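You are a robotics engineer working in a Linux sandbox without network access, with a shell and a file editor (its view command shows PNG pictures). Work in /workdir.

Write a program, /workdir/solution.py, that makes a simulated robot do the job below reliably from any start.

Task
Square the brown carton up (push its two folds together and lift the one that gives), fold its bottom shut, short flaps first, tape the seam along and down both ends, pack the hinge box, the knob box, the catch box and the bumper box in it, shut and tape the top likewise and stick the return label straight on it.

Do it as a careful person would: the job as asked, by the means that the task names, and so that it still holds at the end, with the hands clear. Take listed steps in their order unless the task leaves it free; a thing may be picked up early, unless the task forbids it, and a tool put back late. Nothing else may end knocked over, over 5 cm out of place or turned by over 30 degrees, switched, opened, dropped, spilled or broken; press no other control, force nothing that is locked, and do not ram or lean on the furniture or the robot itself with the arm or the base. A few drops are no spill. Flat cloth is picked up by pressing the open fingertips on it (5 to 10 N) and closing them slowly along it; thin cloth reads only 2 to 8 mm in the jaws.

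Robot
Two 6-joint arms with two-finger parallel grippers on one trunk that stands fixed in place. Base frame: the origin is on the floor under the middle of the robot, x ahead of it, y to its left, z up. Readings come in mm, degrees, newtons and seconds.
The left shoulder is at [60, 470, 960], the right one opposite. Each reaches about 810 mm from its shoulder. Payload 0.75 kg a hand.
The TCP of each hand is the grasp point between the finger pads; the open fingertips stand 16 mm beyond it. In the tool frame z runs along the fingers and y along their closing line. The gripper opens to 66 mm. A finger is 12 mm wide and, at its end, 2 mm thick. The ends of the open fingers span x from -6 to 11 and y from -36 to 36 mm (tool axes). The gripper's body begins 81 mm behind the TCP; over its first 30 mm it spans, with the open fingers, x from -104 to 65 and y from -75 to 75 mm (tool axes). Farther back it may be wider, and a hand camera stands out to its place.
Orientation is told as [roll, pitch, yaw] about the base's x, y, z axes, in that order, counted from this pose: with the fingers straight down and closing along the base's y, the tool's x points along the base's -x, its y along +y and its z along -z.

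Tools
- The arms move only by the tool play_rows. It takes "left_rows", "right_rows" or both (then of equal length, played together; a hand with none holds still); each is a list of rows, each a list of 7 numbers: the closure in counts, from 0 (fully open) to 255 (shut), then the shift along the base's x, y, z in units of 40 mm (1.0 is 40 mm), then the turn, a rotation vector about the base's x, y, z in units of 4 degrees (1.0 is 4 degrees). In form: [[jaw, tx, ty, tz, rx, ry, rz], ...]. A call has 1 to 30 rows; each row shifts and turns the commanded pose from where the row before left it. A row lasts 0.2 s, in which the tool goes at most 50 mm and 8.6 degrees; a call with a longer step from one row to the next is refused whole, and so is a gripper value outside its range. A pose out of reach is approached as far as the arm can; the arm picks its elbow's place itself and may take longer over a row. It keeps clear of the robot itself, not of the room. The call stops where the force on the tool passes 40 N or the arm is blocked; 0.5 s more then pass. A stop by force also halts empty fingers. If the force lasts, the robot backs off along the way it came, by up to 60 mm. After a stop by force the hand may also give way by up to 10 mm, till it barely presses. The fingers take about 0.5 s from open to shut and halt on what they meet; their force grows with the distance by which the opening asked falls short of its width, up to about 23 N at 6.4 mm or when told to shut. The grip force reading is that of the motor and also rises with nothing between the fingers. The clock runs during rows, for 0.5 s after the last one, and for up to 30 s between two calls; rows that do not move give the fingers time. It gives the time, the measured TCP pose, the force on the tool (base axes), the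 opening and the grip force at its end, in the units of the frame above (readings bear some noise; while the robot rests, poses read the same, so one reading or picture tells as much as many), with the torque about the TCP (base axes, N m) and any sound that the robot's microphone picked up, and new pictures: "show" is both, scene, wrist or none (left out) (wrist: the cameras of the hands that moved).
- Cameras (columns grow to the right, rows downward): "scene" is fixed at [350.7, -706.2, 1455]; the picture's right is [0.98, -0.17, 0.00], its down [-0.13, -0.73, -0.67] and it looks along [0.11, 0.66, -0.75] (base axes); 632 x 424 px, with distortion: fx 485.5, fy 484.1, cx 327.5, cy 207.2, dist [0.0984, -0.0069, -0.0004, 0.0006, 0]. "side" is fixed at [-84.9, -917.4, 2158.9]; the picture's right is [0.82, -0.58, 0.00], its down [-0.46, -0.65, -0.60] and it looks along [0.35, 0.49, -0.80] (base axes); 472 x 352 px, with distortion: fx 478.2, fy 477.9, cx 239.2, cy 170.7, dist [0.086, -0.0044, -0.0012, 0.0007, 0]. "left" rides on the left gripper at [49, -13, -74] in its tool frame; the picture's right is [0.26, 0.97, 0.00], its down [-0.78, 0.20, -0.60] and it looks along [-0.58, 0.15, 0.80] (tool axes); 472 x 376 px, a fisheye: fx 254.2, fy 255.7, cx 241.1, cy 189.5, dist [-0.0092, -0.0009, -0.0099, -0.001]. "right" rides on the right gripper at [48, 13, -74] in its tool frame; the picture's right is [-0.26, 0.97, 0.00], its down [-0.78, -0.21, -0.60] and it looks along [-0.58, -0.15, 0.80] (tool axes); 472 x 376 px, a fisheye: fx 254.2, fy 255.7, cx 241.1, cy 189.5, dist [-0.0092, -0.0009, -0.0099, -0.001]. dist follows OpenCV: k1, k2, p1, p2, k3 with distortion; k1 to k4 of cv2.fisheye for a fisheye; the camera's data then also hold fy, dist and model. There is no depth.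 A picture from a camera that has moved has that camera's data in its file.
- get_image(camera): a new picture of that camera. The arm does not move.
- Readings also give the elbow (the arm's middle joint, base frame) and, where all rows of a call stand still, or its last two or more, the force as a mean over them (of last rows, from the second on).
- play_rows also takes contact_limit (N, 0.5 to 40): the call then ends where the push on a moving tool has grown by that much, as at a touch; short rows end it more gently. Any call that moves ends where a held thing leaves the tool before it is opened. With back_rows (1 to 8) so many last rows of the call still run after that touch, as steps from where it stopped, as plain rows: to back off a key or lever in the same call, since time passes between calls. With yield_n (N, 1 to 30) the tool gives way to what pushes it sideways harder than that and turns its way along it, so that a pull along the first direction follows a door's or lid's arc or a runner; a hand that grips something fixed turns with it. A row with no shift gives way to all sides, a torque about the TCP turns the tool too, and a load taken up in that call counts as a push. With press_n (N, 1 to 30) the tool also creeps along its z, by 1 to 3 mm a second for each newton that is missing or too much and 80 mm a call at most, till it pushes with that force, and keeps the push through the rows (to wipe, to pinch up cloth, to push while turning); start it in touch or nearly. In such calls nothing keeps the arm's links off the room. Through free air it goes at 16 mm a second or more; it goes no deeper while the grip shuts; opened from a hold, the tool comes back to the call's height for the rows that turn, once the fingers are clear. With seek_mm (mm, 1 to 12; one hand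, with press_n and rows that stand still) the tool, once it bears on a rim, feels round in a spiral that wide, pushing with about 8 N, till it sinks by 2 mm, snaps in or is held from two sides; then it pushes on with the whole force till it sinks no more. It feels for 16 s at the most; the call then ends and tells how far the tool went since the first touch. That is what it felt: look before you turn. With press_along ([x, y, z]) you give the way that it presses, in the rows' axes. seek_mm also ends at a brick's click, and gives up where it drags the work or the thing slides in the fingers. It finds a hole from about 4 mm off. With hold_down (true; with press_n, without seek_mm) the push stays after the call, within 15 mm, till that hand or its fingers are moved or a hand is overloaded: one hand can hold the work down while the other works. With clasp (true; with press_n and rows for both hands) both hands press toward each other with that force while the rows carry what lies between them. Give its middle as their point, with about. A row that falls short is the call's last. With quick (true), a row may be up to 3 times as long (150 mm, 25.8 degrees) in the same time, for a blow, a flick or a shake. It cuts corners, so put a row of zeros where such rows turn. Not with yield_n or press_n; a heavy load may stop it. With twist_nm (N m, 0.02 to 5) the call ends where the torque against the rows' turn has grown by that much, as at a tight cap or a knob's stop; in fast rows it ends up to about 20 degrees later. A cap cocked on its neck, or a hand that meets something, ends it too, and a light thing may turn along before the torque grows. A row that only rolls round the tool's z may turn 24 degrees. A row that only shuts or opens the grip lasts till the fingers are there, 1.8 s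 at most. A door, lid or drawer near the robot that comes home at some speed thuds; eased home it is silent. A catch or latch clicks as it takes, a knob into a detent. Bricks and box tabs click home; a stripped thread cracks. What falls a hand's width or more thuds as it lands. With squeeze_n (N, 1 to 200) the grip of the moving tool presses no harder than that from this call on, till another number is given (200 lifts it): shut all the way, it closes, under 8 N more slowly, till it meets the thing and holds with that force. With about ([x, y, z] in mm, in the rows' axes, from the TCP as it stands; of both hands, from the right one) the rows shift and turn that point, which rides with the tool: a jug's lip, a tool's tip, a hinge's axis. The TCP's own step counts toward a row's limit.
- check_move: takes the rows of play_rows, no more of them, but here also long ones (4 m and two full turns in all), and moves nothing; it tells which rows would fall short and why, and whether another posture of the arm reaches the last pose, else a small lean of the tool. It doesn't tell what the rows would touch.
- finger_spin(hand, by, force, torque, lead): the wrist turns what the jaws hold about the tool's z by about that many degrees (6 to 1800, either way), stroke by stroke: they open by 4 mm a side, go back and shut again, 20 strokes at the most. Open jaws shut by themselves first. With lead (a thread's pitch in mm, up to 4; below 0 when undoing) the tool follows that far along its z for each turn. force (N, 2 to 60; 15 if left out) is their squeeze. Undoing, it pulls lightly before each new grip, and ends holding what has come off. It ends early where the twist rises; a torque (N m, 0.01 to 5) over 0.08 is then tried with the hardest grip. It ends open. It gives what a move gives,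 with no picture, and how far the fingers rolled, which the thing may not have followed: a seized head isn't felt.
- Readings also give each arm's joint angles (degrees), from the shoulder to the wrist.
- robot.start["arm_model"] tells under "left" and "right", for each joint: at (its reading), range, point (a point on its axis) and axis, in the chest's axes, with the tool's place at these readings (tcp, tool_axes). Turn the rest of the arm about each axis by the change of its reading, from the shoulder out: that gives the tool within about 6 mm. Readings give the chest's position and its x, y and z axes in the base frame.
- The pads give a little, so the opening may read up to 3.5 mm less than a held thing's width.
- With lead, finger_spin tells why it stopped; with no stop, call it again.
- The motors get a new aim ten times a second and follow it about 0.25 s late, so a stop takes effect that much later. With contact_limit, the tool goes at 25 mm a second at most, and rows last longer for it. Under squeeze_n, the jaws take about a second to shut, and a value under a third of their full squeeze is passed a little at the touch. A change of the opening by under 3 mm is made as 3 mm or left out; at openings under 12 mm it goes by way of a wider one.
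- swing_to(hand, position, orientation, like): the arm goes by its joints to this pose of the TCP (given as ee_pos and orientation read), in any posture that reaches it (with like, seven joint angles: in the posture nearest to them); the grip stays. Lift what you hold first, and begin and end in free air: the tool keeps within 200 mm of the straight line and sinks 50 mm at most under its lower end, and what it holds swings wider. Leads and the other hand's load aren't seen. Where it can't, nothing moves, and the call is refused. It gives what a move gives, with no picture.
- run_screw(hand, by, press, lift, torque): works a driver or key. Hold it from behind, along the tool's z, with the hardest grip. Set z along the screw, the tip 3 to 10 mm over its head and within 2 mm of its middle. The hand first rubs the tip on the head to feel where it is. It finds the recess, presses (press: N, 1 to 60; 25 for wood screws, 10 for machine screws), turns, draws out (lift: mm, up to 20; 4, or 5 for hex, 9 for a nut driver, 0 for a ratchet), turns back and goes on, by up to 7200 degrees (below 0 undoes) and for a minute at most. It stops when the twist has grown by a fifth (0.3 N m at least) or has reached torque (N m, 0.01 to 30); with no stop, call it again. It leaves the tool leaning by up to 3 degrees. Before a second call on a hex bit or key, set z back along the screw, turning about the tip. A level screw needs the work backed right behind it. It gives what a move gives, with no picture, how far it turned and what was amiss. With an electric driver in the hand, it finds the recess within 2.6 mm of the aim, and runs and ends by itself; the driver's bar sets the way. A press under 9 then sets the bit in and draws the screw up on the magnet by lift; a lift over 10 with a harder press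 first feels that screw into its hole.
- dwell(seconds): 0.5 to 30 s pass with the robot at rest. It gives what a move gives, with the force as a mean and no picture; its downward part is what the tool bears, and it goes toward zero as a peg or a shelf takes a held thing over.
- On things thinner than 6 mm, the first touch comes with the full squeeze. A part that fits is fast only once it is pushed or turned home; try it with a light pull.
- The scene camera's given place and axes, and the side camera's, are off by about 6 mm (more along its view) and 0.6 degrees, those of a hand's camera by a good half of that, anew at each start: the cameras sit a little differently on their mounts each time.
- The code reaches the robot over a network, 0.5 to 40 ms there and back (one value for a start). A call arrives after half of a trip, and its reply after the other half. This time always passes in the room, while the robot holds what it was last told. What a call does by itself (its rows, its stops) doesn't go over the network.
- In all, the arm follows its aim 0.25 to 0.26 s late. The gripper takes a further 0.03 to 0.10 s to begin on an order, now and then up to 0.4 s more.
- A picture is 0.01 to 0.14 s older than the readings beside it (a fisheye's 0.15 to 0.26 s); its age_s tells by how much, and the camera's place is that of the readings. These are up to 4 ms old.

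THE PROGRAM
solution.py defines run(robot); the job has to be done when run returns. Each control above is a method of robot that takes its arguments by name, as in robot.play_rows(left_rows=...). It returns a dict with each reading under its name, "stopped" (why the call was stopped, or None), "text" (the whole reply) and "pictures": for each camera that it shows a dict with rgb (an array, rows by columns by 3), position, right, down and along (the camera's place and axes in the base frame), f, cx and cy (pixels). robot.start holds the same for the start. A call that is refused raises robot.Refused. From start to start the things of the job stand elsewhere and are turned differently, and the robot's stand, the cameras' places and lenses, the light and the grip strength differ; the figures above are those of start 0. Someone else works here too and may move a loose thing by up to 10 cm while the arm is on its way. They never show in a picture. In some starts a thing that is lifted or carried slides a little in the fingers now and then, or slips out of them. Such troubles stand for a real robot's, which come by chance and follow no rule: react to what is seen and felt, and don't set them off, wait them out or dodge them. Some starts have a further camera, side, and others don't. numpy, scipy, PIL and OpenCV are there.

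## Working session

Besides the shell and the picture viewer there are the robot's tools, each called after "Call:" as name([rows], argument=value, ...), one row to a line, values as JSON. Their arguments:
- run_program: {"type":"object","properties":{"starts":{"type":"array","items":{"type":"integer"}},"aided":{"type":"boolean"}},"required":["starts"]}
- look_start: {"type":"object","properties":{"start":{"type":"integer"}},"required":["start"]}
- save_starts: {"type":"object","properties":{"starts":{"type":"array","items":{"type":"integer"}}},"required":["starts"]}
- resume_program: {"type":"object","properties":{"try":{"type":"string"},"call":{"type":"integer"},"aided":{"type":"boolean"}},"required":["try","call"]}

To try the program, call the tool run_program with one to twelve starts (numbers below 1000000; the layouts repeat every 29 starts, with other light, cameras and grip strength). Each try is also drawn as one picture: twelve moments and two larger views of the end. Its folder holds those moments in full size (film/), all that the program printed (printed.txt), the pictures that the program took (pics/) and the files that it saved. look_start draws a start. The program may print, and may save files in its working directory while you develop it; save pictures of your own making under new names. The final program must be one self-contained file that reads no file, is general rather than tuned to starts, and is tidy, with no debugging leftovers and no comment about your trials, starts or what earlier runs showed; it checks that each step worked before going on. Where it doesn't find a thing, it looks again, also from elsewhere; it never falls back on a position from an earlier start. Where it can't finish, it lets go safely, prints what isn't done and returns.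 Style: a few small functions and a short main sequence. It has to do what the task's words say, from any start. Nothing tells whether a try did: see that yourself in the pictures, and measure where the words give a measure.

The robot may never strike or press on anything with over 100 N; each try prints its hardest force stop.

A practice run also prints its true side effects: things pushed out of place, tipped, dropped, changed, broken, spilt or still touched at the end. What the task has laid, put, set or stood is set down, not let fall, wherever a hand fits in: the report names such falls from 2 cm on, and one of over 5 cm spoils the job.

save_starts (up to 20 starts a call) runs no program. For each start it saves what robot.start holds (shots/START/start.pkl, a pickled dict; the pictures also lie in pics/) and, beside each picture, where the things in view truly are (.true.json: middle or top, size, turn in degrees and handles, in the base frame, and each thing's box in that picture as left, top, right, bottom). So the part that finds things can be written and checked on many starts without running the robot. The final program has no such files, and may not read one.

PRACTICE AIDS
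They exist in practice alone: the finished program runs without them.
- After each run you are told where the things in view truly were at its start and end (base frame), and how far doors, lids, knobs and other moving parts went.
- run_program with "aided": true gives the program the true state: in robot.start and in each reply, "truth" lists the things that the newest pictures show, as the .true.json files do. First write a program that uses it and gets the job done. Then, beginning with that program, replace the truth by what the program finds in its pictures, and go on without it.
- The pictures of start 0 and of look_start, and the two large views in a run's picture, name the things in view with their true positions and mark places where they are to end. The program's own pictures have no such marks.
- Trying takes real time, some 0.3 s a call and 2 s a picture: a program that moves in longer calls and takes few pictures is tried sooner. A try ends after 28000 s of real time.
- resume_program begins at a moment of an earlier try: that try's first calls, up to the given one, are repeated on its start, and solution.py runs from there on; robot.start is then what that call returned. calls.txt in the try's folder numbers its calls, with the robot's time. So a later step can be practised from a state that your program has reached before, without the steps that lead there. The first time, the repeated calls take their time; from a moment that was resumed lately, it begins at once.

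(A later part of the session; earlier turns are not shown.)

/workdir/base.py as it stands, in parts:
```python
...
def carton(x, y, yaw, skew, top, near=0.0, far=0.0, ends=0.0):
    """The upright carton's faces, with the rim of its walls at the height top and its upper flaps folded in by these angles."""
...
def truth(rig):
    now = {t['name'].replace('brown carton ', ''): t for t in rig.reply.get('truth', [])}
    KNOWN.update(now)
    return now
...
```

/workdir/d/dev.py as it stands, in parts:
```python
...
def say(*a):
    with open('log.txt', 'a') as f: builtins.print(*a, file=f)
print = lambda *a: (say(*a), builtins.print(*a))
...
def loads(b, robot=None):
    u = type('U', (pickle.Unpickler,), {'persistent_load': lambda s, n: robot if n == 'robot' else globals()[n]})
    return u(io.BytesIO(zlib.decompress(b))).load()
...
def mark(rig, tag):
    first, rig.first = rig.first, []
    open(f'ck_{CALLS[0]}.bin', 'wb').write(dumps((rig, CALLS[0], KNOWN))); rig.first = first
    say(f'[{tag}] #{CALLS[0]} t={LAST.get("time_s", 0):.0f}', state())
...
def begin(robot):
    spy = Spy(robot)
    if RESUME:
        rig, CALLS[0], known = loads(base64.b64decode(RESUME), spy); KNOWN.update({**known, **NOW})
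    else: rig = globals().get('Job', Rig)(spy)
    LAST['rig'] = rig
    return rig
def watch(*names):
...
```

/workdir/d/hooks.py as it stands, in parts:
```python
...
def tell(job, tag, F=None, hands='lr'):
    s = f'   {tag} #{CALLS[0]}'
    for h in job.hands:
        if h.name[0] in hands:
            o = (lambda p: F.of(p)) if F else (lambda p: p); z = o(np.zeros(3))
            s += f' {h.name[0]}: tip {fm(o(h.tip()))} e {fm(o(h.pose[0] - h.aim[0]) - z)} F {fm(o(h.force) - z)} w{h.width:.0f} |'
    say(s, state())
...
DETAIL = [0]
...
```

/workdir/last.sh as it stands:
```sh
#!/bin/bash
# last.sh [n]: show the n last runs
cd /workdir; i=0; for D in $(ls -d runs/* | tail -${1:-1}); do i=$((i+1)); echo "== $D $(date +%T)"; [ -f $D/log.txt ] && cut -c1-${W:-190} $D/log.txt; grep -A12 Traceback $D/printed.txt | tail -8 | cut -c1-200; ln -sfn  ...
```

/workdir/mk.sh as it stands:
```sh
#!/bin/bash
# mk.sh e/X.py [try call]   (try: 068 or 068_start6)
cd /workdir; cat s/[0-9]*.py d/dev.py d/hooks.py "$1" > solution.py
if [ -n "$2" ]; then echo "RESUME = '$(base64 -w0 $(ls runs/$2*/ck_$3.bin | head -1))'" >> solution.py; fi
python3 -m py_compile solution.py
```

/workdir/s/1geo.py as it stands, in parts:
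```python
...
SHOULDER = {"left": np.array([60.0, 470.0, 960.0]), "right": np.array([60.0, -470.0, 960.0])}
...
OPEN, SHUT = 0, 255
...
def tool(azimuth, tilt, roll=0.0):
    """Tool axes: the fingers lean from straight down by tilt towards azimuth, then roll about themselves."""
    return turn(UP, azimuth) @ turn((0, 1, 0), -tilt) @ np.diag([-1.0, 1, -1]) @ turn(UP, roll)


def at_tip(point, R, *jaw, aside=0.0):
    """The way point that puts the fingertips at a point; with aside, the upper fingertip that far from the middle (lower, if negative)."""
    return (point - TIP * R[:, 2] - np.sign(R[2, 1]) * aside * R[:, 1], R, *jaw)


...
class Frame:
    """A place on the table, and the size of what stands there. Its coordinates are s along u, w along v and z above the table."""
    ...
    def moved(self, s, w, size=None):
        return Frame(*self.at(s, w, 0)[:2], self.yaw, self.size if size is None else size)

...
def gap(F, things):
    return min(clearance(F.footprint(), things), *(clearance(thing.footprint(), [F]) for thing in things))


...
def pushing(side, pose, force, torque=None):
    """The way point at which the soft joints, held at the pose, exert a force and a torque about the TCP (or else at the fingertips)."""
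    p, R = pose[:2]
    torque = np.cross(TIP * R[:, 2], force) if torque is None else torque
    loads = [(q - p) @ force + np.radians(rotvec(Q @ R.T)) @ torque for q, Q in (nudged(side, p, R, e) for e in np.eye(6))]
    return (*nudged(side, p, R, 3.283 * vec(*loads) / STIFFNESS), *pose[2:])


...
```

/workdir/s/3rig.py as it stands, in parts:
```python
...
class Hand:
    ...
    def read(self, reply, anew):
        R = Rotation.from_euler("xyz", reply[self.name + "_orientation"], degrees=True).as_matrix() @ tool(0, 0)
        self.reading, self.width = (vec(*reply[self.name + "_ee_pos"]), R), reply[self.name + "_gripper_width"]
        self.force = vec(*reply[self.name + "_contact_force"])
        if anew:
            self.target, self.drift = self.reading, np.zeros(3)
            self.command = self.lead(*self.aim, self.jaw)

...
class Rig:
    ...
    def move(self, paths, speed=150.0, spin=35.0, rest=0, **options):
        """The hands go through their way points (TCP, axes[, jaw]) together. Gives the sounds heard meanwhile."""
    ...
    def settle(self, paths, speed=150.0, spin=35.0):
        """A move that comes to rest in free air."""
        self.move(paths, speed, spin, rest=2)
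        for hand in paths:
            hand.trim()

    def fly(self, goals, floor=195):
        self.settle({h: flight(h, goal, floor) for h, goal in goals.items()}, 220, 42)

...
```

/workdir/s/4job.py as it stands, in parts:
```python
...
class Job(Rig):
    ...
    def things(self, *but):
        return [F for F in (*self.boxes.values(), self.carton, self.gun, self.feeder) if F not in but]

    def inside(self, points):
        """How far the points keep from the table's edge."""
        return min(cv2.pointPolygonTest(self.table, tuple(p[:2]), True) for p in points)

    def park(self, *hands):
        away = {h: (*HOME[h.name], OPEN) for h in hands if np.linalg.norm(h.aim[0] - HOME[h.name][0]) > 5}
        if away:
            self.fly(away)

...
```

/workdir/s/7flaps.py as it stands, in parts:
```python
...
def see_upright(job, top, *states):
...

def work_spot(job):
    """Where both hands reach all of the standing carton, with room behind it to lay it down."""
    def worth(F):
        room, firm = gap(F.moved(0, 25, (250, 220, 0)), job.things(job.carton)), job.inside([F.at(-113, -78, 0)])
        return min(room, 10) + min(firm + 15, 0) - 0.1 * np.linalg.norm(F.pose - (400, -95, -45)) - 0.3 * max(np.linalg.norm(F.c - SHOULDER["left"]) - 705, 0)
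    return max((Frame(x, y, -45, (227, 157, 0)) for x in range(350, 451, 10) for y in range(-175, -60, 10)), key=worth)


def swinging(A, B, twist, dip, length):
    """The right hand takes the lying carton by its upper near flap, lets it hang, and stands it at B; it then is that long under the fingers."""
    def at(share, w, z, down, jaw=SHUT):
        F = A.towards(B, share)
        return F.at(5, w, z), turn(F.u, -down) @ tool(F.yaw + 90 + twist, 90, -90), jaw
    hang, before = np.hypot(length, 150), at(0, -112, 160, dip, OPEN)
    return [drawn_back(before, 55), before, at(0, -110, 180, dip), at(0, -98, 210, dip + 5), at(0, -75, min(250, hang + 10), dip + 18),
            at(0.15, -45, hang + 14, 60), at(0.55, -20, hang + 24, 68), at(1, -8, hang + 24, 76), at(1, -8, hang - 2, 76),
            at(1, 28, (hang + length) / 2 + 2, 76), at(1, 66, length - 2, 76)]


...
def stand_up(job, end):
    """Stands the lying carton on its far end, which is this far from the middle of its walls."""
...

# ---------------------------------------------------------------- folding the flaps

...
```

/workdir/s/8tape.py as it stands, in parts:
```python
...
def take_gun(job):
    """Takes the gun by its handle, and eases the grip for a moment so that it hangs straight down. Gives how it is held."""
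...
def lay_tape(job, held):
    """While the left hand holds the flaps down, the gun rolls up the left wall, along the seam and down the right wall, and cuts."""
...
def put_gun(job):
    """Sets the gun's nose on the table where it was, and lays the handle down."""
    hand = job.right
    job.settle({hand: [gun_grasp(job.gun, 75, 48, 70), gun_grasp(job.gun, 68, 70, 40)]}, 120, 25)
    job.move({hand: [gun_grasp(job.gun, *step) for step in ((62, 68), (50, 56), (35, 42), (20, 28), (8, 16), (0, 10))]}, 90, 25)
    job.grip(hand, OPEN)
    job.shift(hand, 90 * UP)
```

```bash
cd /workdir; cat t_r2.py; sed -n 113,275p src/lib.py | cut -c1-220
```

```text
from vis import *
def clasp(side,F,A,tw,tilt):
    end=-1 if side=='left' else 1
    def at(k,z,out=0,f=5):
        G=F.moved(0,-45).towards(A,k); return pushing(side,at_tip(G.at(end*(113+out),0,z),tool(G.yaw+90+end*tw,tilt),SHUT),-end*f*G.u)
    return [at(0,200,35,0),at(0,130,20,0),at(0,130),at(0.1,170),at(0.4,195),at(1,195),at(1,122),at(1,122,25,0),at(1,210,35,0)]
def best(side,F,A):
    return max((int(ease(side,clasp(side,F,A,tw,t))),tw,t) for tw in (45,60,80,100,120) for t in (30,40,50,60))
for C in ((370,-110,-50),(400,-80,-50)):
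  F=Frame(*C)
  for dyaw in (0,-15,-30):
    for ds,dw in ((0,-45),(0,-10),(0,25),(0,50),(30,0),(-30,0)):
        A=Frame(*F.at(ds,dw,0)[:2],F.yaw+dyaw); Lg=A.moved(0,-5)
        print(C,dyaw,ds,dw,best('left',F,A),best('right',F,A),int(ease('right',plan_stand(Lg,F,165))))
def hold_flaps(rig,F,z,at=-15,tilt=45):
    L=rig.left; W=lambda az,h: at_tip(F.at(at,0,z+h),tool(F.yaw-az,tilt),OPEN)
    print([joints('left',*W(*w)[:2]) for w in ((35,70),(60,0))])
    rig.move(left=W(35,70),rest=2); L.trim()
    rig.move(left=[W(35,30),W(58,0),W(58,-8)],speed=60); log(rig,'holding')
def take_gun(rig,at=-95):
    R=rig.right; g=MEMO['gun']; a=g[3]; ex,ey=heading(a),heading(a+90)
    h=vec(*g[:3])+at*ex-17*ey; RR=tool(a,8)
    rig.move(right=flight(R,(h+70*UP,RR,OPEN),TABLE+200),speed=200,spin=42); R.trim()
    rig.move(right=(h+2*UP,RR),speed=80); rig.grip(R,SHUT); log(rig,'gun','r')
    rig.move(right=[(h+120*UP+30*ex,RR),(h+300*UP,RR)],speed=120)
    RR=tool(45,45)
    rig.move(right=(vec(400,-420,1150),RR),spin=30)
    rig.move(right=(R.aim,RR),squeeze_n=6,rest=12); rig.move(right=(R.aim,RR),squeeze_n=200,rest=5)
def gun_axes(t,phi):
    p=np.radians(phi); x=-UP*np.cos(p)-t*np.sin(p); y=-t*np.cos(p)+UP*np.sin(p)
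    return np.column_stack([x,y,np.cross(x,y)])
class Gun:
    def __init__(s,rig,hand): s.rig,s.hand=rig,hand; s.see()
    def see(s):
        g=gun_true(s.rig,s.hand)
        if g: s.r,s.G=s.hand.R.T@(g[0]-s.hand.p),s.hand.R.T@g[1]
        return g
    def way(s,p,G):
        R=G@s.G.T; return (p-R@s.r,R)
    def tell(s,tag,F):
        c,u=F.c,F.u
        g=gun_true(s.rig,s.hand); B=np.array([u,np.cross(UP,u),UP]); h=s.hand
        if g: x=B@g[1][:,0]; z=B@g[1][:,2]; print('   roller',fm(B@(g[0]-c)),'fwd %.0f side %.0f yaw %.0f'%(np.degrees(np.arctan2(-x[0],-x[2])),np.degrees(np.arcsin(z[2])),np.degrees(np.arctan2(-z[0],z[1]))),'| read',fm(
        log(s.rig,tag,'')
        for n,t in truth(s.rig).items():
            if 'tape' in n and 'gun' not in n: print('   ',t)

def tape(rig,F,Z):
    L,R=rig.left,rig.right; MEMO['gy']=-np.sign(R.R[:,1]@F.u); snap(rig,'left'); gun=Gun(rig,R); gun.tell('hang',F)
    P=lambda s,z,phi,w=0: gun.way(F.at(s,w,Z+z),gun_axes(F.u,phi))
    rig.move(right=[P(-60,30,0,-190),P(-165,20,0,-150),P(-165,-20,0)],speed=150,show='scene'); R.trim(); gun.see() or (snap(rig,'left'),gun.see()); gun.tell('hover',F)
    rig.move(right=[P(-140,-58,0),P(-106,-58,0)],speed=60,show='scene'); gun.tell('wall',F)
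    rig.move(right=[P(-106,-5,0)],speed=50,show='scene'); gun.tell('up',F)
    rig.move(right=[P(-106,10,2),P(-92,5,4),P(-70,2,6)],speed=40,show='scene'); gun.tell('top',F)
    A=lambda az,w,z,jaw: at_tip(F.at(-15,w,Z+z),tool(F.yaw-az,45),jaw)
    rig.move(left=[A(58,0,15,OPEN),A(58,55,20,SHUT),A(58,55,-10,SHUT)],speed=70); log(rig,'aside','l')
    rig.move(right=[P(10,2,14),P(95,2,28)],speed=60,show='scene'); gun.tell('along',F)
    rig.move(right=[P(108,1,38),P(112,-6,45),P(102,-20,48)],speed=40,spin=20,show='scene'); gun.tell('corner',F)
    rig.move(right=[P(100,-60,48)],speed=40,show='scene'); gun.tell('down',F)
    rig.move(right=[P(104,-64,30)],speed=40,spin=20,show='scene'); gun.tell('cut',F)
    rig.move(right=[P(160,-50,25),P(170,20,10,-60),P(170,30,0,-200)],speed=120,show='scene'); gun.tell('off',F)
    rig.move(left=at_tip(F.at(-150,60,Z+90),tool(F.yaw-25,40),OPEN),show='both')
def rolling(gun,F,Z):
    def P(s,z,phi,along=0,down=0,w=0):
        G=gun_axes(F.u,phi); at=F.at(s,w,Z+z); p,R=gun.way(at,G)
        T=(np.cross(at-p,along*F.u-down*UP)+np.cross(G@vec(125,22,0),3.5*UP))@F.v/1000
        return (p+4.5*along*F.u-2.0*down*UP,turn(F.v,9*T)@R)
    return P
def put_gun(rig,at=-95):
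    R=rig.right; g=MEMO['gun']; a=g[3]; ex,ey=heading(a),heading(a+90)
    h=vec(*g[:3])+at*ex-17*ey; toe=h+245*ex
    arc=lambda th,tilt,dz=0: (toe-245*(np.cos(np.radians(th))*ex-np.sin(np.radians(th))*UP)+(dz-29*np.sin(np.radians(th))**2)*UP,tool(a,tilt))
    rig.move(right=[arc(75,45,70),arc(68,68,40)],speed=100,spin=25); R.trim(); gunpose(rig)
    rig.move(right=[arc(62,66),arc(50,55),arc(35,42),arc(20,28),arc(8,16),arc(0,10,1)],speed=90,spin=25,show='scene'); gunpose(rig)
    rig.grip(R,OPEN); rig.shift(R,90*UP); snap(rig,'right'); gunpose(rig)
def lay_down(rig,F,to):
    L,R=rig.left,rig.right; RL,RR=tool(F.yaw-10,36),tool(F.yaw+150,50)
    def both(*ws): return dict(left=[at_tip(F.at(-111-a,w,z),RL,SHUT) for a,b,w,z in ws],right=[at_tip(F.at(111+b,w,z),RR,SHUT) for a,b,w,z in ws])
    a=both((35,35,-45,200))
    rig.move(left=flight(L,a['left'][0],TABLE+200),right=flight(R,a['right'][0],TABLE+200),speed=200,spin=42)
    rig.move(**both((22,22,-45,130))); L.trim(); R.trim()
    rig.move(**both((-3,0,-45,130),(-3,-28,-45,130)),speed=50); log(rig,'clasped')
    rig.move(**both((-3,-28,-30,165),(-3,-28,0,190),(-3,-28,to,195)),speed=60,show='scene'); log(rig,'lifted')
    rig.move(**both((-3,-28,to,120)),speed=60,show='scene'); log(rig,'laid')
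    rig.move(**both((5,5,to,120),(30,30,to,130),(40,40,to,220)),speed=80); log(rig,'free')
def stand_path(A,B,beta,th0,du,end=76,far=238):
    def at(F,w,z,th,back=0,jaw=SHUT):
        H=turn(-F.u,th); R=axes(H@heading(F.yaw+90+beta),H@UP)
        if R[:,0]@F.u<0: R=R@turn(UP,180)
        return (F.at(du,w,z)-back*R[:,2],R,jaw)
    mix=lambda k: Frame(*(A.c+k*(B.c-A.c))[:2],A.yaw+k*(B.yaw-A.yaw)); d=np.hypot(far,150)
    return [at(A,-112,160,th0,55,OPEN),at(A,-112,160,th0,0,OPEN),at(A,-110,180,th0),at(A,-98,210,th0+5),at(A,-75,min(250,d+10),th0+18),at(mix(.15),-45,d+14,60),
            at(mix(.55),-20,d+24,68),at(B,-8,d+24,end),at(B,-8,d-2,end),at(B,28,(d+far)/2+2,end),at(B,66,far-2,end)]
def stand_plan(A,B,far):
    return max((min(ease('right',stand_path(A,B,b,t,5,far=far)),15)-0.2*abs(t-25)-0.1*abs(b-10),b,t) for b in (-20,-10,0,10,20) for t in (20,30,40))
def stand_up(rig,A,B,far=238):
    R=rig.right; s,b,t=stand_plan(A,B,far); way=stand_path(A,B,b,t,5,far=far); print('stand',s,b,t)
    rig.move(right=flight(R,way[0],TABLE+175),speed=200,spin=42); R.trim()
    rig.move(right=way[1],speed=80); log(rig,'at flap','r')
    rig.move(right=way[2],speed=40,rest=2); log(rig,'pinched','r')
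    rig.move(right=way[3:8],speed=110,show='scene'); log(rig,'hanging','r')
    rig.move(right=way[8:],speed=70); log(rig,'down','r')
    rig.grip(R,128); rig.shift(R,-55*R.aim_R[:,2],show='scene'); log(rig,'off','r')
def upright_frame(rig):
    for cam in (None,'scene','right','left'):
        if cam: snap(rig,cam)
        T=truth(rig)
        for a,b in (('left wall','right wall'),('left top flap','right top flap')):
            if a in T and b in T and max(abs(T[a]['now']),abs(T[b]['now']))<(2 if 'flap' in a else 200):
                a,b=vec(*T[a]['centre']),vec(*T[b]['centre']); return Frame(*((a+b)/2)[:2],wrap(bearing(b-a)+45,180)-45)
        if 'brown carton' in T and 'back wall' in T:
            a,b=vec(*T['brown carton']['centre']),vec(*T['back wall']['centre']); return Frame(*((a+b)/2)[:2],wrap(T['brown carton']['yaw']+45,180)-45)
def flaps(rig,tag,F=None):
    T=truth(rig); t=T.get('inside'); print(tag,'#',CALLS[0],{n:T.get(n+' top flap',{}).get('now') for n in ('left','right','back','front')},t and (fm(t['top']),t['yaw']),T.get('brown carton',{}).get('tilt'),*([h.name[0]+
def spread(rig,F,z=103,hold=8):
    L,R=rig.left,rig.right; sg={L:1,R:-1}
    Rs={L:tool(F.yaw-45,40),R:tool(F.yaw+90,22)}
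    W=lambda h,w,up: at_tip(F.at(0,sg[h]*w,z+up),Rs[h],SHUT)
    both=lambda *ws: dict(left=[W(L,*w) for w in ws],right=[W(R,*w) for w in ws])
    rig.move(left=flight(L,W(L,50,100),TABLE+z+100),right=flight(R,W(R,50,100),TABLE+z+100),speed=200,spin=42); L.trim(); R.trim()
    rig.move(**both((52,62),(75,52)),speed=60,show='wrist'); flaps(rig,'touch',F)
    rig.move(**both((100,40),(122,20)),speed=50,show='both'); flaps(rig,'out',F)
    rig.note(rig.robot.dwell(seconds=hold))
    rig.move(**both((105,60),(85,110)),speed=100,show='both'); flaps(rig,'off',F)
def hold_wall(rig,F,z=103,s=0):
    R=rig.right; RR=pick('right',F.at(s,-74,z),F.yaw+90,4)
    rig.move(right=flight(R,(F.at(s,-79,z+110),RR,OPEN),TABLE+z+100),speed=200,spin=42); R.trim()
    rig.move(right=(F.at(s,-74,z+9),RR),speed=100); rig.grip(R,SHUT)
def free_wall(rig):
    R=rig.right; rig.grip(R,128); rig.shift(R,-105*R.aim_R[:,2])
def bend_out(rig,F,z=103,hold=6):
    L=rig.left; W=lambda w,up,a: at_tip(F.at(0,w,z+up),turn(F.u,-a)@tool(F.yaw,32),SHUT)
    print([slack('left',*W(*w)[:2]) for w in ((52,100,10),(52,60,10),(105,48,20),(130,10,25))])
    rig.move(left=flight(L,W(52,100,10),TABLE+z+100),speed=200,spin=42); L.trim()
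    hold_wall(rig,F,z); flaps(rig,'pinched',F)
    rig.move(left=[W(52,62,10),W(80,58,10)],speed=60,show='wrist'); flaps(rig,'touch',F)
    rig.move(left=[W(112,44,18),W(132,18,25),W(135,0,25)],speed=50,show='both'); flaps(rig,'out',F)
    rig.note(rig.robot.dwell(seconds=hold))
    rig.move(left=[W(120,40,25),W(95,110,20)],speed=100,show='both'); flaps(rig,'off',F)
def bend_back(rig,F,z=103):
    L=rig.left; W=lambda w,up,a: at_tip(F.at(0,w,z+up),turn(F.u,-a)@tool(F.yaw,32),SHUT)
    rig.move(left=[W(160,90,10),W(160,30,10)],speed=100)
    for w,up in ((115,45),(85,55),(65,58),(45,58)):
        rig.move(left=[W(w,up,10)],speed=50,show='both',rest=8); flaps(rig,'in',F)
        rig.move(left=[W(w+40,up-5,10)],speed=80,show='both'); flaps(rig,'  rest',F)
SIZE={'hinge':(92,50,30),'knob':(78,52,40),'catch':(70,44,28),'bumper':(60,40,24)}
def boxpose(rig,n):
    truth(rig); t=KNOWN[n+' box']; return vec(*t['centre']),t['yaw']
def hold_pose(n,c,az,tilt,off=0,lean=0,floor=0):
    R=turn(heading(az),lean)@tool(az,tilt); return at_tip(vec(*c[:2],TABLE+floor+SIZE[n][2]-17)+(off+5*np.sin(np.radians(tilt))/0.35)*heading(az),R)
def back(w,d,*jaw): return (w[0]-d*unit(w[1][:,2]-UP),w[1],*jaw)
def tellbox(rig,n,tag,F=None):
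    t=truth(rig).get(n+' box'); print('  ',tag,'#',CALLS[0],n,t and (fm(F.of(vec(*t['centre']))) if F else fm(t['centre']),round(wrap(t['yaw']-(F.yaw+90 if F else 0),180)),t['tilt']),'w %.1f %.1f'%(rig.left.width,rig.rig
def grab(rig,h,n,w):
    rig.move(**{h.name:flight(h,(w[0]+190*UP,w[1],OPEN),TABLE+195)+[(w[0]+60*UP,w[1])]},speed=200,spin=42); h.trim()
    rig.go(h,w,speed=80); rig.grip(h,SHUT); rig.go(h,(w[0]+80*UP,w[1]),speed=120,show='wrist'); tellbox(rig,n,'lifted')
def transfer(rig,n,spot,yaw):
    L=rig.left; c,a=boxpose(rig,n)
    best=max((min(slack('left',*hold_pose(n,c,a+f,t,0,l)),slack('left',*hold_pose(n,spot,yaw+g,t,0,l)),20)-0.3*abs(t)-abs(l)-0.02*abs(wrap(a+f-yaw-g))-0.02*abs(wrap(a+f+45)),f,g,t,l) for f in (0,180) for g in (0,180) for
    _,f,g,t,l=best; print('transfer',n,best)
    grab(rig,L,n,hold_pose(n,c,a+f,t,0,l)); w=hold_pose(n,spot,yaw+g,t,0,l)
    rig.move(left=flight(L,back(w,70),TABLE+110),speed=200,spin=42); L.trim()
    rig.move(left=back(w,-2),speed=80); rig.grip(L,OPEN); rig.move(left=back(w,90),show='wrist'); tellbox(rig,n,'set')
    rig.move(left=flight(L,(vec(370,340,950),tool(-30,10)),TABLE+130),speed=250,spin=42)
def pack(rig,n,s,push=None):
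    R=rig.right; c,a=boxpose(rig,n); a=wrap(a-60,180)+60; off={'hinge':18,'knob':16,'catch':9,'bumper':6}[n]
    grab(rig,R,n,hold_pose(n,c,a,24,off))
    rig.move(right=(R.aim+(TABLE+250-R.aim[2])*UP,R.aim_R))
    F=upright_frame(rig); W=lambda s,up=0: hold_pose(n,F.at(s,31-off,0),F.yaw+90,20,off,0,7.5+up)
    rig.move(right=W(s[0],190),show='wrist'); R.trim(); tellbox(rig,n,'over',F)
    t=truth(rig).get(n+' box'); d=F.of(vec(*t['centre']))-vec(s[0],31-off,190+7.5+SIZE[n][2]/2) if t else vec(0,0,0)
    F=Frame(*F.at(-d[0],-d[1],0)[:2],F.yaw)
    rig.move(right=[W(s[0],100-d[2]),W(s[0],30-d[2])],speed=100,show='wrist'); tellbox(rig,n,'in',F); flaps(rig,'  ',F)
    rig.move(right=[W(s[0],2-d[2]),W(s[-1],2-d[2]),W(s[-1],-2-d[2])],speed=50,show='wrist'); tellbox(rig,n,'down',F)
    rig.grip(R,jaw_for(SIZE[n][1]+10)); rig.move(right=W(s[-1],30-d[2]),speed=80,show='wrist'); tellbox(rig,n,'free',F)
    if push:
        g=np.sign(push); P=lambda s,z,lean: at_tip(F.at(s,27,z-d[2]),turn(F.v,-g*lean)@tool(F.yaw+90,19),SHUT)
```

```bash
cd /workdir; python3 - <<'E'
import re
s=open('s/7flaps.py').read()
a=s.index('def work_spot'); b=s.index('def swinging')
s=s[:a]+'''def work_spot(job):
    """Where both hands reach all of the standing carton."""
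    def worth(F):
        room, firm = gap(F.moved(0, 0, (250, 190, 0)), job.things(job.carton)), job.inside([F.at(-113, -78, 0)])
        far = np.linalg.norm(F.c - SHOULDER["left"]) - 660
        return min(room, 10) + min(firm + 35, 0) - 0.1 * np.linalg.norm(F.pose - (390, -90, -50)) - 0.5 * max(far, 0)
    return max((Frame(x, y, -50, (227, 157, 0)) for x in range(360, 421, 10) for y in range(-160, -50, 10)), key=worth)


'''+s[b:]
a=s.index('# ---------------------------------------------------------------- folding the flaps')
s=s[:a].rstrip('\n')+'''


def lay_down(job):
    """Both hands lift the carton by the near upper corners of its end walls, so that it swings over, and lay it on its far wall."""
    F, ends = job.carton, dict(zip(job.hands, (-1, 1)))

    def at(h, z, out=0.0, force=5.0):
        end = ends[h]
        return pushing(h.name, at_tip(F.at(end * (113 + out), -45, z), tool(F.yaw + 90 + 60 * end, 40), SHUT), -end * force * F.u)
    both = lambda *points: {h: [at(h, *p) for p in points] for h in ends}
    job.fly({h: at(h, 200, 35, 0) for h in ends}, 200)
    job.settle(both((130, 20, 0)), 100)
    job.move(both((130, 0, 0), (130,)), speed=50, rest=1)
    tell(job, 'clasped', F)
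    job.move(both((170,), (195,)), speed=60, rest=3)
    tell(job, 'lifted', F)
    job.move(both((122,)), speed=60)
    tell(job, 'laid', F)
    job.settle(both((122, 5, 0), (128, 25, 0), (210, 35, 0)), 80)
    job.carton = F.moved(0, -50, (227, 254, 157))


'''+s[a:]
open('s/7flaps.py','w').write(s)
E
cat >> d/hooks.py <<'E'
watch('lay_down')
E
cat > e/b3.py <<'E'
def run(robot):
    job = begin(robot); job.park(job.left); DETAIL[0] = 0
    held = take_gun(job); lay_tape(job, held); put_gun(job)
    job.spot = work_spot(job); say(job.spot.pose)
    see_upright(job, 177, (90, 90, 90))
    lay_down(job); stand_up(job, 54); see_upright(job, 103, (0, 0, 0)); mark(job, 'turned')
E
./mk.sh e/b3.py 080_start16 152
```

```text
(no output)
```

Call:
resume_program(try="080_start16", call=152, aided=true)

```text
start 16: the program crashed; ended at 389 s after 24 calls; force stops 0; side effects: return carton back bottom is still touched; return gun is still touched; picture: runs/086_start16/film.png
truly, at the start (base frame, mm): brown carton middle [363.0, -314.0, 742.0], turned -68.0 degrees; hinge box middle [572.0, -130.0, 755.0], turned 54.0 degrees; brown carton inside top [322.0, -331.0, 818.0], turned -68.0 degrees; knob box middle [420.0, -51.0, 760.0], turned 133.0 degrees; catch box middle [406.0, 128.0, 754.0], turned -17.0 degrees; bumper box middle [292.0, -99.0, 752.0], turned 52.0 degrees; return label middle [530.0, 22.0, 815.0], turned -102.0 degrees; brown carton left wall middle [350.0, -282.0, 748.0], turned to 2.0 degrees (shut 90.0, open 0.0); brown carton left bottom flap middle [271.0, -314.0, 748.0], turned to 0.0 degrees (shut 90.0, open 0.0); brown carton front bottom flap middle [281.0, -348.0, 742.0], turned to 0.0 degrees (shut 90.0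, open 0.0); brown carton back wall middle [420.0, -453.0, 751.0], turned to 178.0 degrees (shut 90.0, open 0.0); brown carton left top flap middle [428.0, -249.0, 748.0], turned to 0.0 degrees (shut 90.0, open 0.0); brown carton front top flap middle [445.0, -280.0, 742.0], turned to 0.0 degrees (shut 90.0, open 0.0); brown carton back bottom flap middle [338.0, -487.0, 751.0], turned to 0.0 degrees (shut 90.0, open 0.0); brown carton back top flap middle [503.0, -419.0, 751.0], turned to 0.0 degrees (shut 90.0, open 0.0); brown carton right wall middle [434.0, -486.0, 744.0], turned to 2.0 degrees (shut 90.0, open 0.0)
truly, at the end (base frame, mm): brown carton middle [377.0, -240.0, 866.0], turned -43.0 degrees; hinge box middle [557.0, 192.0, 755.0], turned 90.0 degrees; brown carton inside top [429.0, -184.0, 911.0], turned -43.0 degrees; knob box middle [377.0, 191.0, 760.0], turned 90.0 degrees; catch box middle [287.0, 197.0, 754.0], turned 89.0 degrees; bumper box middle [468.0, 209.0, 752.0], turned -90.0 degrees; return label middle [530.0, 22.0, 815.0], turned -102.0 degrees; brown carton left bottom flap middle [374.0, -130.0, 910.0], turned to 94.7 degrees (shut 90.0, open 0.0); brown carton back bottom flap middle [451.0, -151.0, 917.0], turned to 90.4 degrees (shut 90.0, open 0.0); brown carton left wall middle [345.0, -106.0, 866.0], turned to 92.4 degrees (shut 90.0, open 0.0); brown carton back wall middle [476.0, -123.0, 866.0], turned to 87.6 degrees (shut 90.0, open 0.0); blue tape gun middle [562.0, -322.0, 976.0], turned 140.0 degrees; brown carton front bottom flap middle [403.0, -212.0, 917.0], turned to 90.4 degrees (shut 90.0, open 0.0); brown carton left top flap middle [345.0, -106.0, 781.0], turned to -0.0 degrees (shut 90.0, open 0.0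); brown carton right bottom flap middle [480.0, -233.0, 910.0], turned to 95.4 degrees (shut 90.0, open 0.0); brown carton back top flap middle [476.0, -123.0, 778.0], turned to 0.7 degrees (shut 90.0, open 0.0)
truly, parts that move: brown carton left wall turns from 90 (shut) to 0 (open) degrees: 2 at the start, 2 to 92.4 on the way, 92.4 at the end; brown carton left bottom flap turns from 90 (shut) to 0 (open) degrees: 0 at the start, 0 to 94.8 on the way, 94.7 at the end; brown carton front bottom flap turns from 90 (shut) to 0 (open) degrees: 0 at the start, 0 to 90.5 on the way, 90.4 at the end; brown carton back wall turns from 90 (shut) to 0 (open) degrees: 178 at the start, 87.6 to 178 on the way, 87.6 at the end; brown carton left top flap turns from 90 (shut) to 0 (open) degrees: 0 at the start, 0 to 0 on the way, -0 at the end; brown carton front top flap turns from 90 (shut) to 0 (open) degrees: 0 at the start, 0 to 1.4 on the way, 1.4 at the end; brown carton back bottom flap turns from 90 (shut) to 0 (open) degrees: 0 at the start, 0 to 90.4 on the way, 90.4 at the end; brown carton back top flap turns from 90 (shut) to 0 (open) degrees: 0 at the start, 0 to 0.7 on the way, 0.7 at the end
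Traceback (most recent call last):
  File "solution.py", line 1310, in run
    held = take_gun(job); lay_tape(job, held); put_gun(job)
                          ~~~~~~~~^^^^^^^^^^^
  File "solution.py", line 1207, in w
    try: return f(rig, *a, **k)
                ~^^^^^^^^^^^^^^
  File "solution.py", line 1122, in lay_tape
    roll(job, held, (110, 15, 12, 1.2, 9), (124, 12, 15, 0.7, 3), (140, 5, 20), (144, -5, 50), (142, -16, 88))
    ~~~~^^^^^^^^^^^^^^^^^^^^^^^^^^^^^^^^^^^^^^^^^^^^^^^^^^^^^^^^^^^^^^^^^^^^^^^^^^^^^^^^^^^^^^^^^^^^^^^^^^^^^^
  File "solution.py", line 1093, in roll
    raise Failed("the tape broke")
<run_path>.Failed: the tape broke
```

```bash
cd /workdir; W=170 ./last.sh
```

```text
== runs/086_start16 00:24:00
  #155_1 gun  412,-706,6 err 10,2,1 0.98/96 
   held -1.1,2.0,2.0,0.1 0.90/104 181,-33,167
[take_gun] #162 t=345  Kbf=53 fbf=53 lbf=95 lw=88 rbf=95 carton:315,-179,866 y-44 t90 inside:368,-125,911 y-44
   held 0.6,-1.3,-0.5,-0.0 0.94/116 181,-33,168
  #167 roll:2 {'heard': 'rip'}
  #168 roll:2 {'heard': 'rip'}
  #169 roll:2 {'heard': 'rip'}
  #170 roll:2 {'heard': 'rip'}
  #171 roll:2 {'heard': 'rip'}
  #175 roll:2 {'heard': 'snap'}
  FAILED lay_tape the tape broke
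[lay_tape] #176 t=389  Kbf=90 fbf=90 lbf=95 lw=92 rbf=95 carton:377,-240,866 y-43 t90 inside:429,-184,911 y-43
  File "solution.py", line 1310, in run
    held = take_gun(job); lay_tape(job, held); put_gun(job)
                          ~~~~~~~~^^^^^^^^^^^
  File "solution.py", line 1207, in w
    try: return f(rig, *a, **k)
                ~^^^^^^^^^^^^^^
  File "solution.py", line 1122, in lay_tape
    roll(job, held, (110, 15, 12, 1.2, 9), (124, 12, 15, 0.7, 3), (140, 5, 20), (144, -5, 50), (142, -16, 88))
```

```bash
cd /workdir; D=runs/086_start16; ls $D $D/pics $D/film | head -60; python3 - <<'E'
import json
for l in open('/workdir/runs/086_start16/truth.jsonl'):
    r=json.loads(l)
    if r['call']>=163: print(r['call'],r['fn'],r['where'][:2],r['hands'],r['heard'],r['time_s'],r['right_ee_pos'],r['right_orientation'],r['right_contact_force'],r['right_gripper_width'])
E
echo; python3 - <<'E'
import json
for l in open('/workdir/runs/085_start16/truth.jsonl'):
    r=json.loads(l)
    if r['call']>=163 and r['fn']=='play_rows': print(r['call'],r['hands'],r['heard'],r['time_s'],r['right_ee_pos'],r['right_orientation'],r['right_contact_force'])
E
```

```text
runs/086_start16:
calls.txt
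ck_162.bin
ck_176.bin
film
film.png
find_155_1.bin
log.txt
pics
printed.txt
solution.py
truth.jsonl

runs/086_start16/film:
00_320s.png
01_320s.png
02_340s.png
03_340s.png
04_340s.png
05_358s.png
06_358s.png
07_378s.png
08_378s.png
09_378s.png
10_389s.png
11_389s.png

runs/086_start16/pics:
193_side.json
193_side.png
196_right.json
196_right.png
204_right.json
204_right.png
208_right.json
208_right.png
163 play_rows ['lay_tape:3', 'run:2'] ['l'] None 349.4 [374.5, -421.3, 1136.8] [-1.0, -47.4, 47.6] [2.4, -1.2, -1.8] 21.8
164 play_rows ['lay_tape:4', 'run:2'] ['l'] None 351.9 [374.4, -421.1, 1136.7] [-1.0, -47.4, 47.6] [2.9, -0.9, -3.4] 21.8
165 play_rows ['lay_tape:6', 'run:2'] ['r'] None 358.1 [210.1, 22.1, 1093.0] [-19.3, -46.6, 59.3] [0.7, 4.9, -2.5] 21.8

163 ['l'] None 349.5 [374.6, -420.4, 1135.8] [-1.0, -47.3, 47.7] [3.5, -0.5, -2.7]
164 ['l'] None 352.2 [374.5, -420.3, 1135.8] [-1.0, -47.3, 47.7] [2.4, -0.3, -1.8]
165 ['r'] None 358.4 [209.8, 19.6, 1088.6] [-20.0, -48.1, 60.0] [-0.2, 3.3, -1.7]
168 ['r'] rip 361.0 [228.8, 8.9, 1106.0] [-29.5, -45.7, 66.0] [-3.5, 5.0, -8.3]
170 ['r'] rip 362.2 [230.8, 7.0, 1122.2] [-31.7, -45.0, 67.6] [-4.1, -1.3, -6.1]
172 ['r'] rip 363.6 [231.3, 6.6, 1142.7] [-32.4, -45.0, 68.3] [-3.3, -0.8, -7.9]
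174 ['r'] None 365.8 [227.6, 7.3, 1147.4] [-18.5, -47.3, 59.3] [0.4, 9.1, -0.4]
176 ['r'] None 368.6 [275.4, -41.1, 1184.4] [1.3, -49.1, 44.4] [1.7, 7.6, -0.1]
178 ['r'] rip 370.2 [285.4, -56.7, 1181.8] [7.2, -48.7, 39.4] [1.8, 5.3, 8.7]
180 ['r'] rip 372.0 [307.3, -80.4, 1182.6] [9.7, -48.4, 37.6] [1.0, 4.3, 9.7]
182 ['l'] None 375.2 [307.1, -80.6, 1182.7] [9.8, -48.4, 37.6] [-0.3, 4.1, 9.1]
183 ['l'] None 377.2 [307.2, -80.8, 1182.6] [9.7, -48.4, 37.7] [0.1, 4.6, 9.6]
184 ['r'] rip, rip, rip 380.9 [432.8, -199.7, 1184.9] [15.9, -48.9, 33.1] [-4.3, -0.8, 6.4]
186 ['r'] rip 383.9 [498.8, -265.8, 1172.9] [30.4, -47.1, 23.3] [-6.2, 0.0, -7.1]
188 ['r'] None 390.6 [622.4, -393.2, 1003.0] [83.2, -13.3, -5.6] [-8.2, 1.1, -4.5]
189 ['r'] None 392.7 [639.0, -405.7, 957.1] [90.5, -3.7, -5.8] [-10.1, 2.7, -2.3]
192 ['r'] rip 394.6 [629.7, -405.7, 953.1] [91.7, -1.1, -6.3] [16.6, -8.9, -7.6]
194 ['r'] rip 396.4 [629.4, -404.9, 916.8] [92.2, -1.0, -6.4] [-3.5, -3.5, 0.3]
197 ['r'] None 403.1 [579.8, -344.6, 1113.9] [57.0, -35.7, 6.2] [8.6, -1.7, -3.1]
198 ['r'] snap 406.3 [535.3, -299.8, 1198.2] [31.0, -47.1, 23.2] [0.7, 0.5, -7.9]
201 ['l'] None 407.6 [535.4, -300.0, 1199.0] [30.9, -47.2, 23.3] [0.4, -0.4, -6.3]
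202 ['l'] None 411.5 [534.8, -299.9, 1200.6] [30.8, -47.4, 23.4] [1.7, -0.6, -6.0]Traceback (most recent call last):
  File "<stdin>", line 4, in <module>
KeyError: 'time_s'
```

View /workdir/runs/086_start16/film.png

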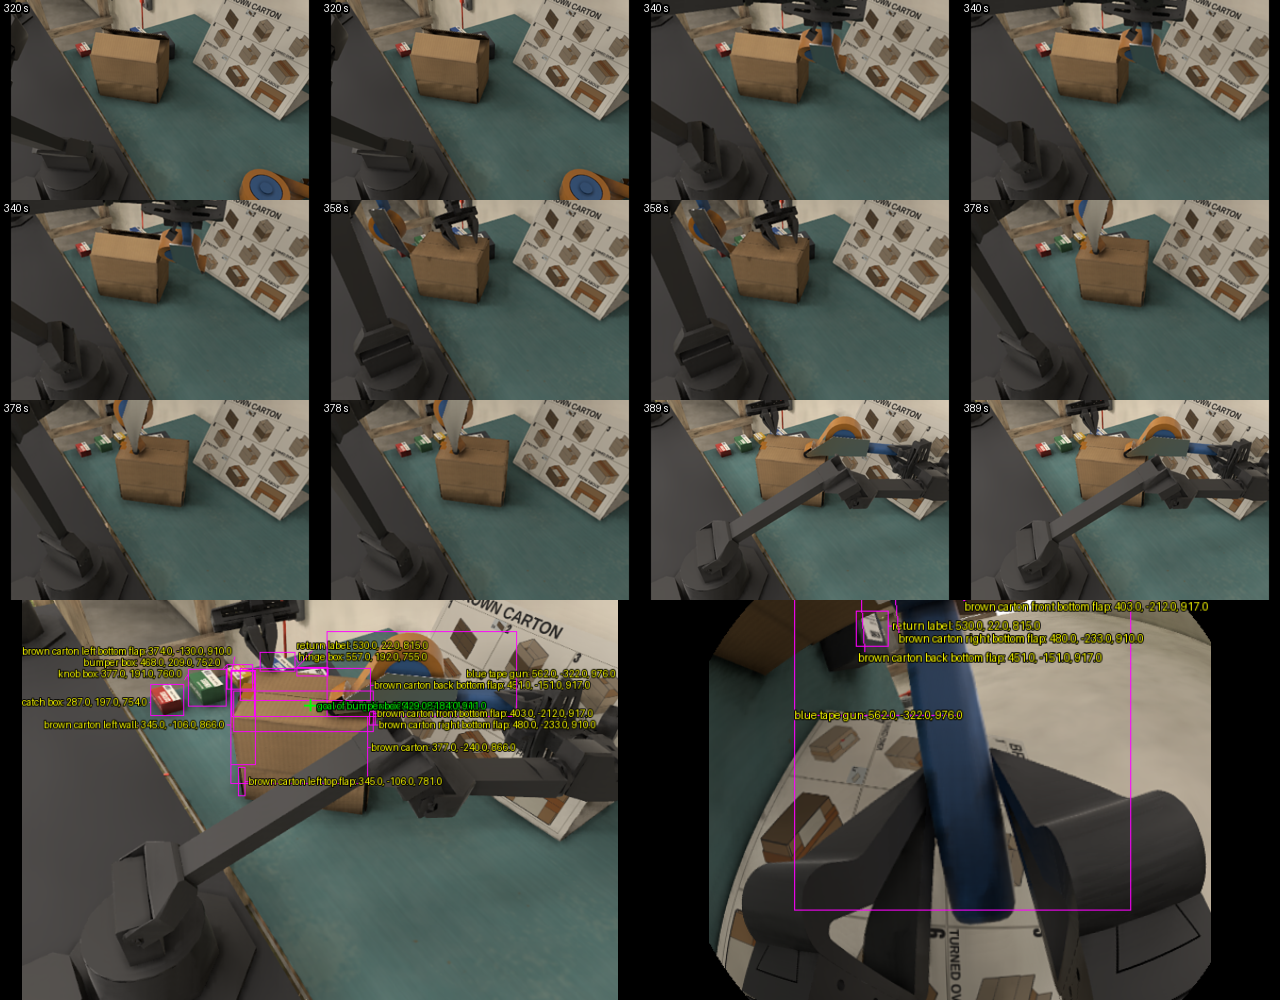

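```bash
cd /workdir; cat > tl.py <<'E'
import json,sys,glob
D=sorted(glob.glob('runs/'+sys.argv[1]+'*'))[-1]; a,b=int(sys.argv[2]),int(sys.argv[3]); hands=sys.argv[4] if len(sys.argv)>4 else 'lr'
f=lambda v:','.join('%.0f'%x for x in v)
for l in open(D+'/truth.jsonl'):
    r=json.loads(l)
    if a<=r['call']<=b:
        T={t['name'].replace('brown carton ',''):t for t in r['truth'] or []}; i=T.get('inside')
        print(r['call'],r['where'][0],r['cam'] or ''.join(r['hands']),r['heard'] or '',r.get('time_s',''),*[h[0]+':'+f(r[h+'_ee_pos'])+' F'+f(r[h+'_contact_force'])+' w%.0f'%r[h+'_gripper_width'] for h in ('left','right') if h[0] in hands and h+'_ee_pos' in r], i and ('in '+f(i['top'])+' y%.0f'%i['yaw']) or '')
E
python3 tl.py 086 163 176; python3 tl.py 085 163 186 | grep -v ' right '; cat runs/085_start16/log.txt | cut -c1-150 | sed -n 1,40p
```

```text
163 lay_tape:3 l  349.4 l:412,-153,1002 F-6,9,-2 w66 r:374,-421,1137 F2,-1,-2 w22 in 368,-125,911 y-44
164 lay_tape:4 l  351.9 l:418,-150,944 F-4,6,17 w66 r:374,-421,1137 F3,-1,-3 w22 in 369,-124,911 y-44
165 lay_tape:6 r  358.1 l:419,-150,944 F-3,4,16 w66 r:210,22,1093 F1,5,-2 w22 in 369,-124,911 y-44
166 see_held_gun:2 right   in 369,-124,911 y-44
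167 roll:2 r rip 360.6 l:419,-150,944 F-3,3,17 w66 r:231,9,1110 F-4,3,-8 w24 in 369,-124,911 y-44
168 roll:2 r rip 361.8 l:419,-150,944 F-3,3,17 w66 r:234,7,1121 F-3,-3,-7 w25 in 372,-130,911 y-44
169 roll:2 r rip 363.1 l:419,-150,944 F-4,2,17 w66 r:234,8,1143 F-3,-2,-8 w25 in 372,-130,911 y-44
170 roll:2 r rip 367.5 l:419,-150,944 F-1,4,17 w66 r:282,-49,1163 F0,8,-0 w22 in 372,-130,911 y-44
171 roll:2 r rip 369.0 l:419,-150,944 F-2,2,17 w66 r:300,-68,1161 F-0,10,-0 w22 in 372,-130,911 y-44
172 lay_tape:14 l  372.1 l:418,-68,956 F8,-7,-1 w0 r:314,-78,1161 F3,5,-2 w22 in 420,-175,911 y-43
173 lay_tape:15 l  373.9 l:420,-69,946 F4,-4,24 w0 r:314,-78,1161 F2,5,-2 w22 in 420,-175,911 y-43
174 roll:2 r  377.8 l:419,-68,946 F-2,2,23 w0 r:438,-203,1180 F-4,-0,3 w25 in 429,-184,911 y-43
175 roll:2 r snap 384.4 l:419,-69,946 F-1,1,23 w0 r:596,-358,1091 F-8,1,-3 w22 in 429,-184,911 y-43
176 roll:2 r  388.6 l:419,-69,946 F-0,0,23 w0 r:644,-405,960 F-12,3,0 w22 in 429,-184,911 y-43
163 run:7 l  349.5 l:410,-152,1000 F-6,9,-0 w66 r:375,-420,1136 F4,-0,-3 w22 in 368,-125,911 y-44
164 run:8 l  352.2 l:420,-151,944 F-4,4,17 w66 r:374,-420,1136 F2,-0,-2 w22 in 369,-124,911 y-44
165 go:1 r  358.4 l:420,-151,944 F-3,2,16 w66 r:210,20,1089 F-0,3,-2 w22 in 369,-124,911 y-44
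168 go:1 r rip 361.0 l:420,-151,944 F-3,2,16 w66 r:229,9,1106 F-4,5,-8 w24 in 369,-124,911 y-44
170 go:1 r rip 362.2 l:420,-151,944 F-1,2,17 w66 r:231,7,1122 F-4,-1,-6 w25 in 369,-125,911 y-44
172 go:1 r rip 363.6 l:420,-151,944 F-2,1,17 w66 r:231,7,1143 F-3,-1,-8 w26 in 369,-125,911 y-44
174 go:1 r  365.8 l:420,-151,944 F-2,2,16 w66 r:228,7,1147 F0,9,-0 w22 in 368,-125,911 y-44
176 go:1 r  368.6 l:420,-151,944 F-1,2,17 w66 r:275,-41,1184 F2,8,-0 w22 in 368,-125,911 y-44
178 go:1 r rip 370.2 l:420,-151,944 F-2,2,16 w66 r:285,-57,1182 F2,5,9 w22 in 368,-125,911 y-44
180 go:1 r rip 372.0 l:420,-151,944 F-1,1,17 w66 r:307,-80,1183 F1,4,10 w22 in 368,-125,911 y-44
182 run:17 l  375.2 l:420,-70,956 F7,-8,-1 w0 r:307,-81,1183 F-0,4,9 w22 in 368,-125,911 y-44
183 run:18 l  377.2 l:420,-69,946 F-0,-0,20 w0 r:307,-81,1183 F0,5,10 w22 in 368,-125,911 y-44
184 go:1 r rip, rip, rip 380.9 l:420,-69,946 F-0,1,21 w0 r:433,-200,1185 F-4,-1,6 w22 in 368,-125,911 y-44
186 go:1 r rip 383.9 l:420,-69,946 F0,0,21 w0 r:499,-266,1173 F-6,0,-7 w22 in 369,-124,911 y-44
  #155_1 gun  412,-706,6 err 10,2,1 0.95/94 
   held -0.3,4.6,3.4,0.3 0.95/102 184,-32,166
[take_gun] #162 t=345  Kbf=53 fbf=53 lbf=95 lw=88 rbf=95 carton:315,-179,866 y-44 t90 inside:368,-125,911 y-44
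    #162 roller 246,-209,-33 pitch -1 side -3 yaw 0 in hand 185,-32,168 F 4,1,-2 w21.8  Kbf=53 fbf=53 lbf=95 lw=88 rbf=95 -4,-6,-0
   braced #164 l: tip 62,3,185 e 10,-1,41 F -6,-0,17 w66 |  Kbf=90 fbf=90 lbf=95 rbf=95 rw=88 carton:315,-179,866 y-44 t90 inside:369,-124,911 y-44
   -145.0,-64.0,-12.0 #166 roller -133,9,-58 pitch -12 side 2 yaw -1 in hand 181,-39,167 F -2,2,-2 w21.8  Kbf=90 fbf=90 lbf=95 rbf=95 rw=88 -6,-4,1
   held 0.4,-1.2,-0.4,-0.1 0.96/108 183,-33,166
[hover] #167 t=358  Kbf=90 fbf=90 lbf=95 rbf=95 rw=88 carton:315,-179,866 y-44 t90 inside:369,-124,911 y-44
  #168 go:1 {'heard': 'rip'}
   -126.0,-50.0,-12.0,6.0 #169 roller -121,10,-47 pitch -10 side 1 yaw -2 in hand 187,1,167 F -6,1,-8 w24.0  Kbf=90 fbf=90 lbf=95 rbf=95 rw=88 -6,-4,1
  #170 go:1 {'heard': 'rip'}
   -126.0,-35.0,-12.0,7.5 #171 roller -123,4,-32 pitch -8 side -1 yaw -3 in hand 192,14,161 F -2,-4,-6 w25.2  Kbf=90 fbf=90 lbf=95 rbf=95 rw=88 -6,-5,
up 7.019513612714945
  #172 go:1 {'heard': 'rip'}
   -126.0,-15.0,-12.0,7.5 #173 roller -123,2,-13 pitch -8 side -1 yaw -3 in hand 194,17,159 F -2,-3,-8 w25.7  Kbf=90 fbf=90 lbf=95 rbf=95 rw=88 -6,-5,
up 0.6682592079512233
   -126.0,-6.0,-10.0,0.5 #175 roller -122,4,-8 pitch -9 side -1 yaw -1 in hand 190,-29,165 F -6,7,-0 w21.8  Kbf=90 fbf=90 lbf=95 rbf=95 rw=88 -7,-5,1
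   -106.0,20.0,2.0,0.0 #177 roller -107,1,17 pitch 3 side -1 yaw -1 in hand 192,-31,162 F -4,7,-0 w21.8  Kbf=90 fbf=90 lbf=95 rbf=95 rw=88 -7,-5,1
  #178 go:1 {'heard': 'rip'}
   -102.0,15.0,5.0,0.5,9.0 #179 roller -106,-3,12 pitch 7 side -1 yaw -2 in hand 192,-30,164 F -2,5,9 w21.8  Kbf=90 fbf=90 lbf=95 rbf=95 rw=88 -7,-5,1
  #180 go:1 {'heard': 'rip'}
   -70.0,15.0,6.0,0.5,10.0 #181 roller -80,-5,14 pitch 8 side -1 yaw -2 in hand 191,-30,163 F -2,4,10 w21.8  Kbf=90 fbf=90 lbf=95 rbf=95 rw=88 -7,-5,1
   aside #183 l: tip 1,59,185 e 10,-3,38 F -0,-0,20 w0 |  Kbf=90 fbf=90 lbf=95 lw=88 rbf=95 carton:315,-179,866 y-44 t90 inside:368,-125,911 y-44
  #184 go:1 {'heard': 'rip, rip, rip'}
   90.0,15.0,10.0,0.5,10.0 #185 roller 76,-0,13 pitch 12 side -0 yaw 0 in hand 192,-29,165 F -3,-4,6 w21.8  Kbf=90 fbf=90 lbf=95 lw=88 rbf=95 -4,-7,0
  #186 go:1 {'heard': 'rip'}
   138.0,5.0,20.0 #187 roller 129,0,5 pitch 21 side 0 yaw -0 in hand 192,-31,164 F -4,-4,-7 w21.8  Kbf=90 fbf=90 lbf=95 lw=88 rbf=95 -4,-6,0
   140.0,-15.0,88.0 #190 roller 130,5,-13 pitch 87 side 0 yaw -1 in hand 190,-37,167 F -9,-5,-2 w21.8  Kbf=90 fbf=90 lbf=95 lw=88 rbf=95 -4,-6,0
   held 4.9,0.1,0.1,-1.5 0.86/93 187,-39,168
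up 4.348768624670811
  #192 go:1 {'heard': 'rip'}
   126.0,-15.0,88.0,-7.0 #193 roller 126,3,-14 pitch 87 side -2 yaw -2 in hand 187,-46,168 F 18,5,-8 w22.1  Kbf=90 fbf=90 lbf=95 lw=88 rbf=95 -5,-4,-0
  #194 go:1 {'heard': 'rip'}
   126.0,-58.0,88.0,-7.0 #195 roller 126,6,-48 pitch 88 side -2 yaw -3 in hand 185,-45,170 F 0,-5,0 w22.3  Kbf=90 Ktf=2 fbf=90 lbf=95 lw=88 rbf=95 -6,
  #198 go:1 {'heard': 'snap'}
   190.0,30.0,20.0 #199 roller 198,9,27 pitch 17 side 1 yaw -2 in hand 187,-47,167 F 0,1,-8 w22.3  Kbf=90 Ktf=2 fbf=90 lbf=95 lw=88 rbf=95 -6,-3,-1
[taped] #203 t=412  Kbf=90 fbf=90 lbf=95 lw=88 rbf=95 carton:312,-175,866 y-45 t90 inside:366,-121,911 y-45
```

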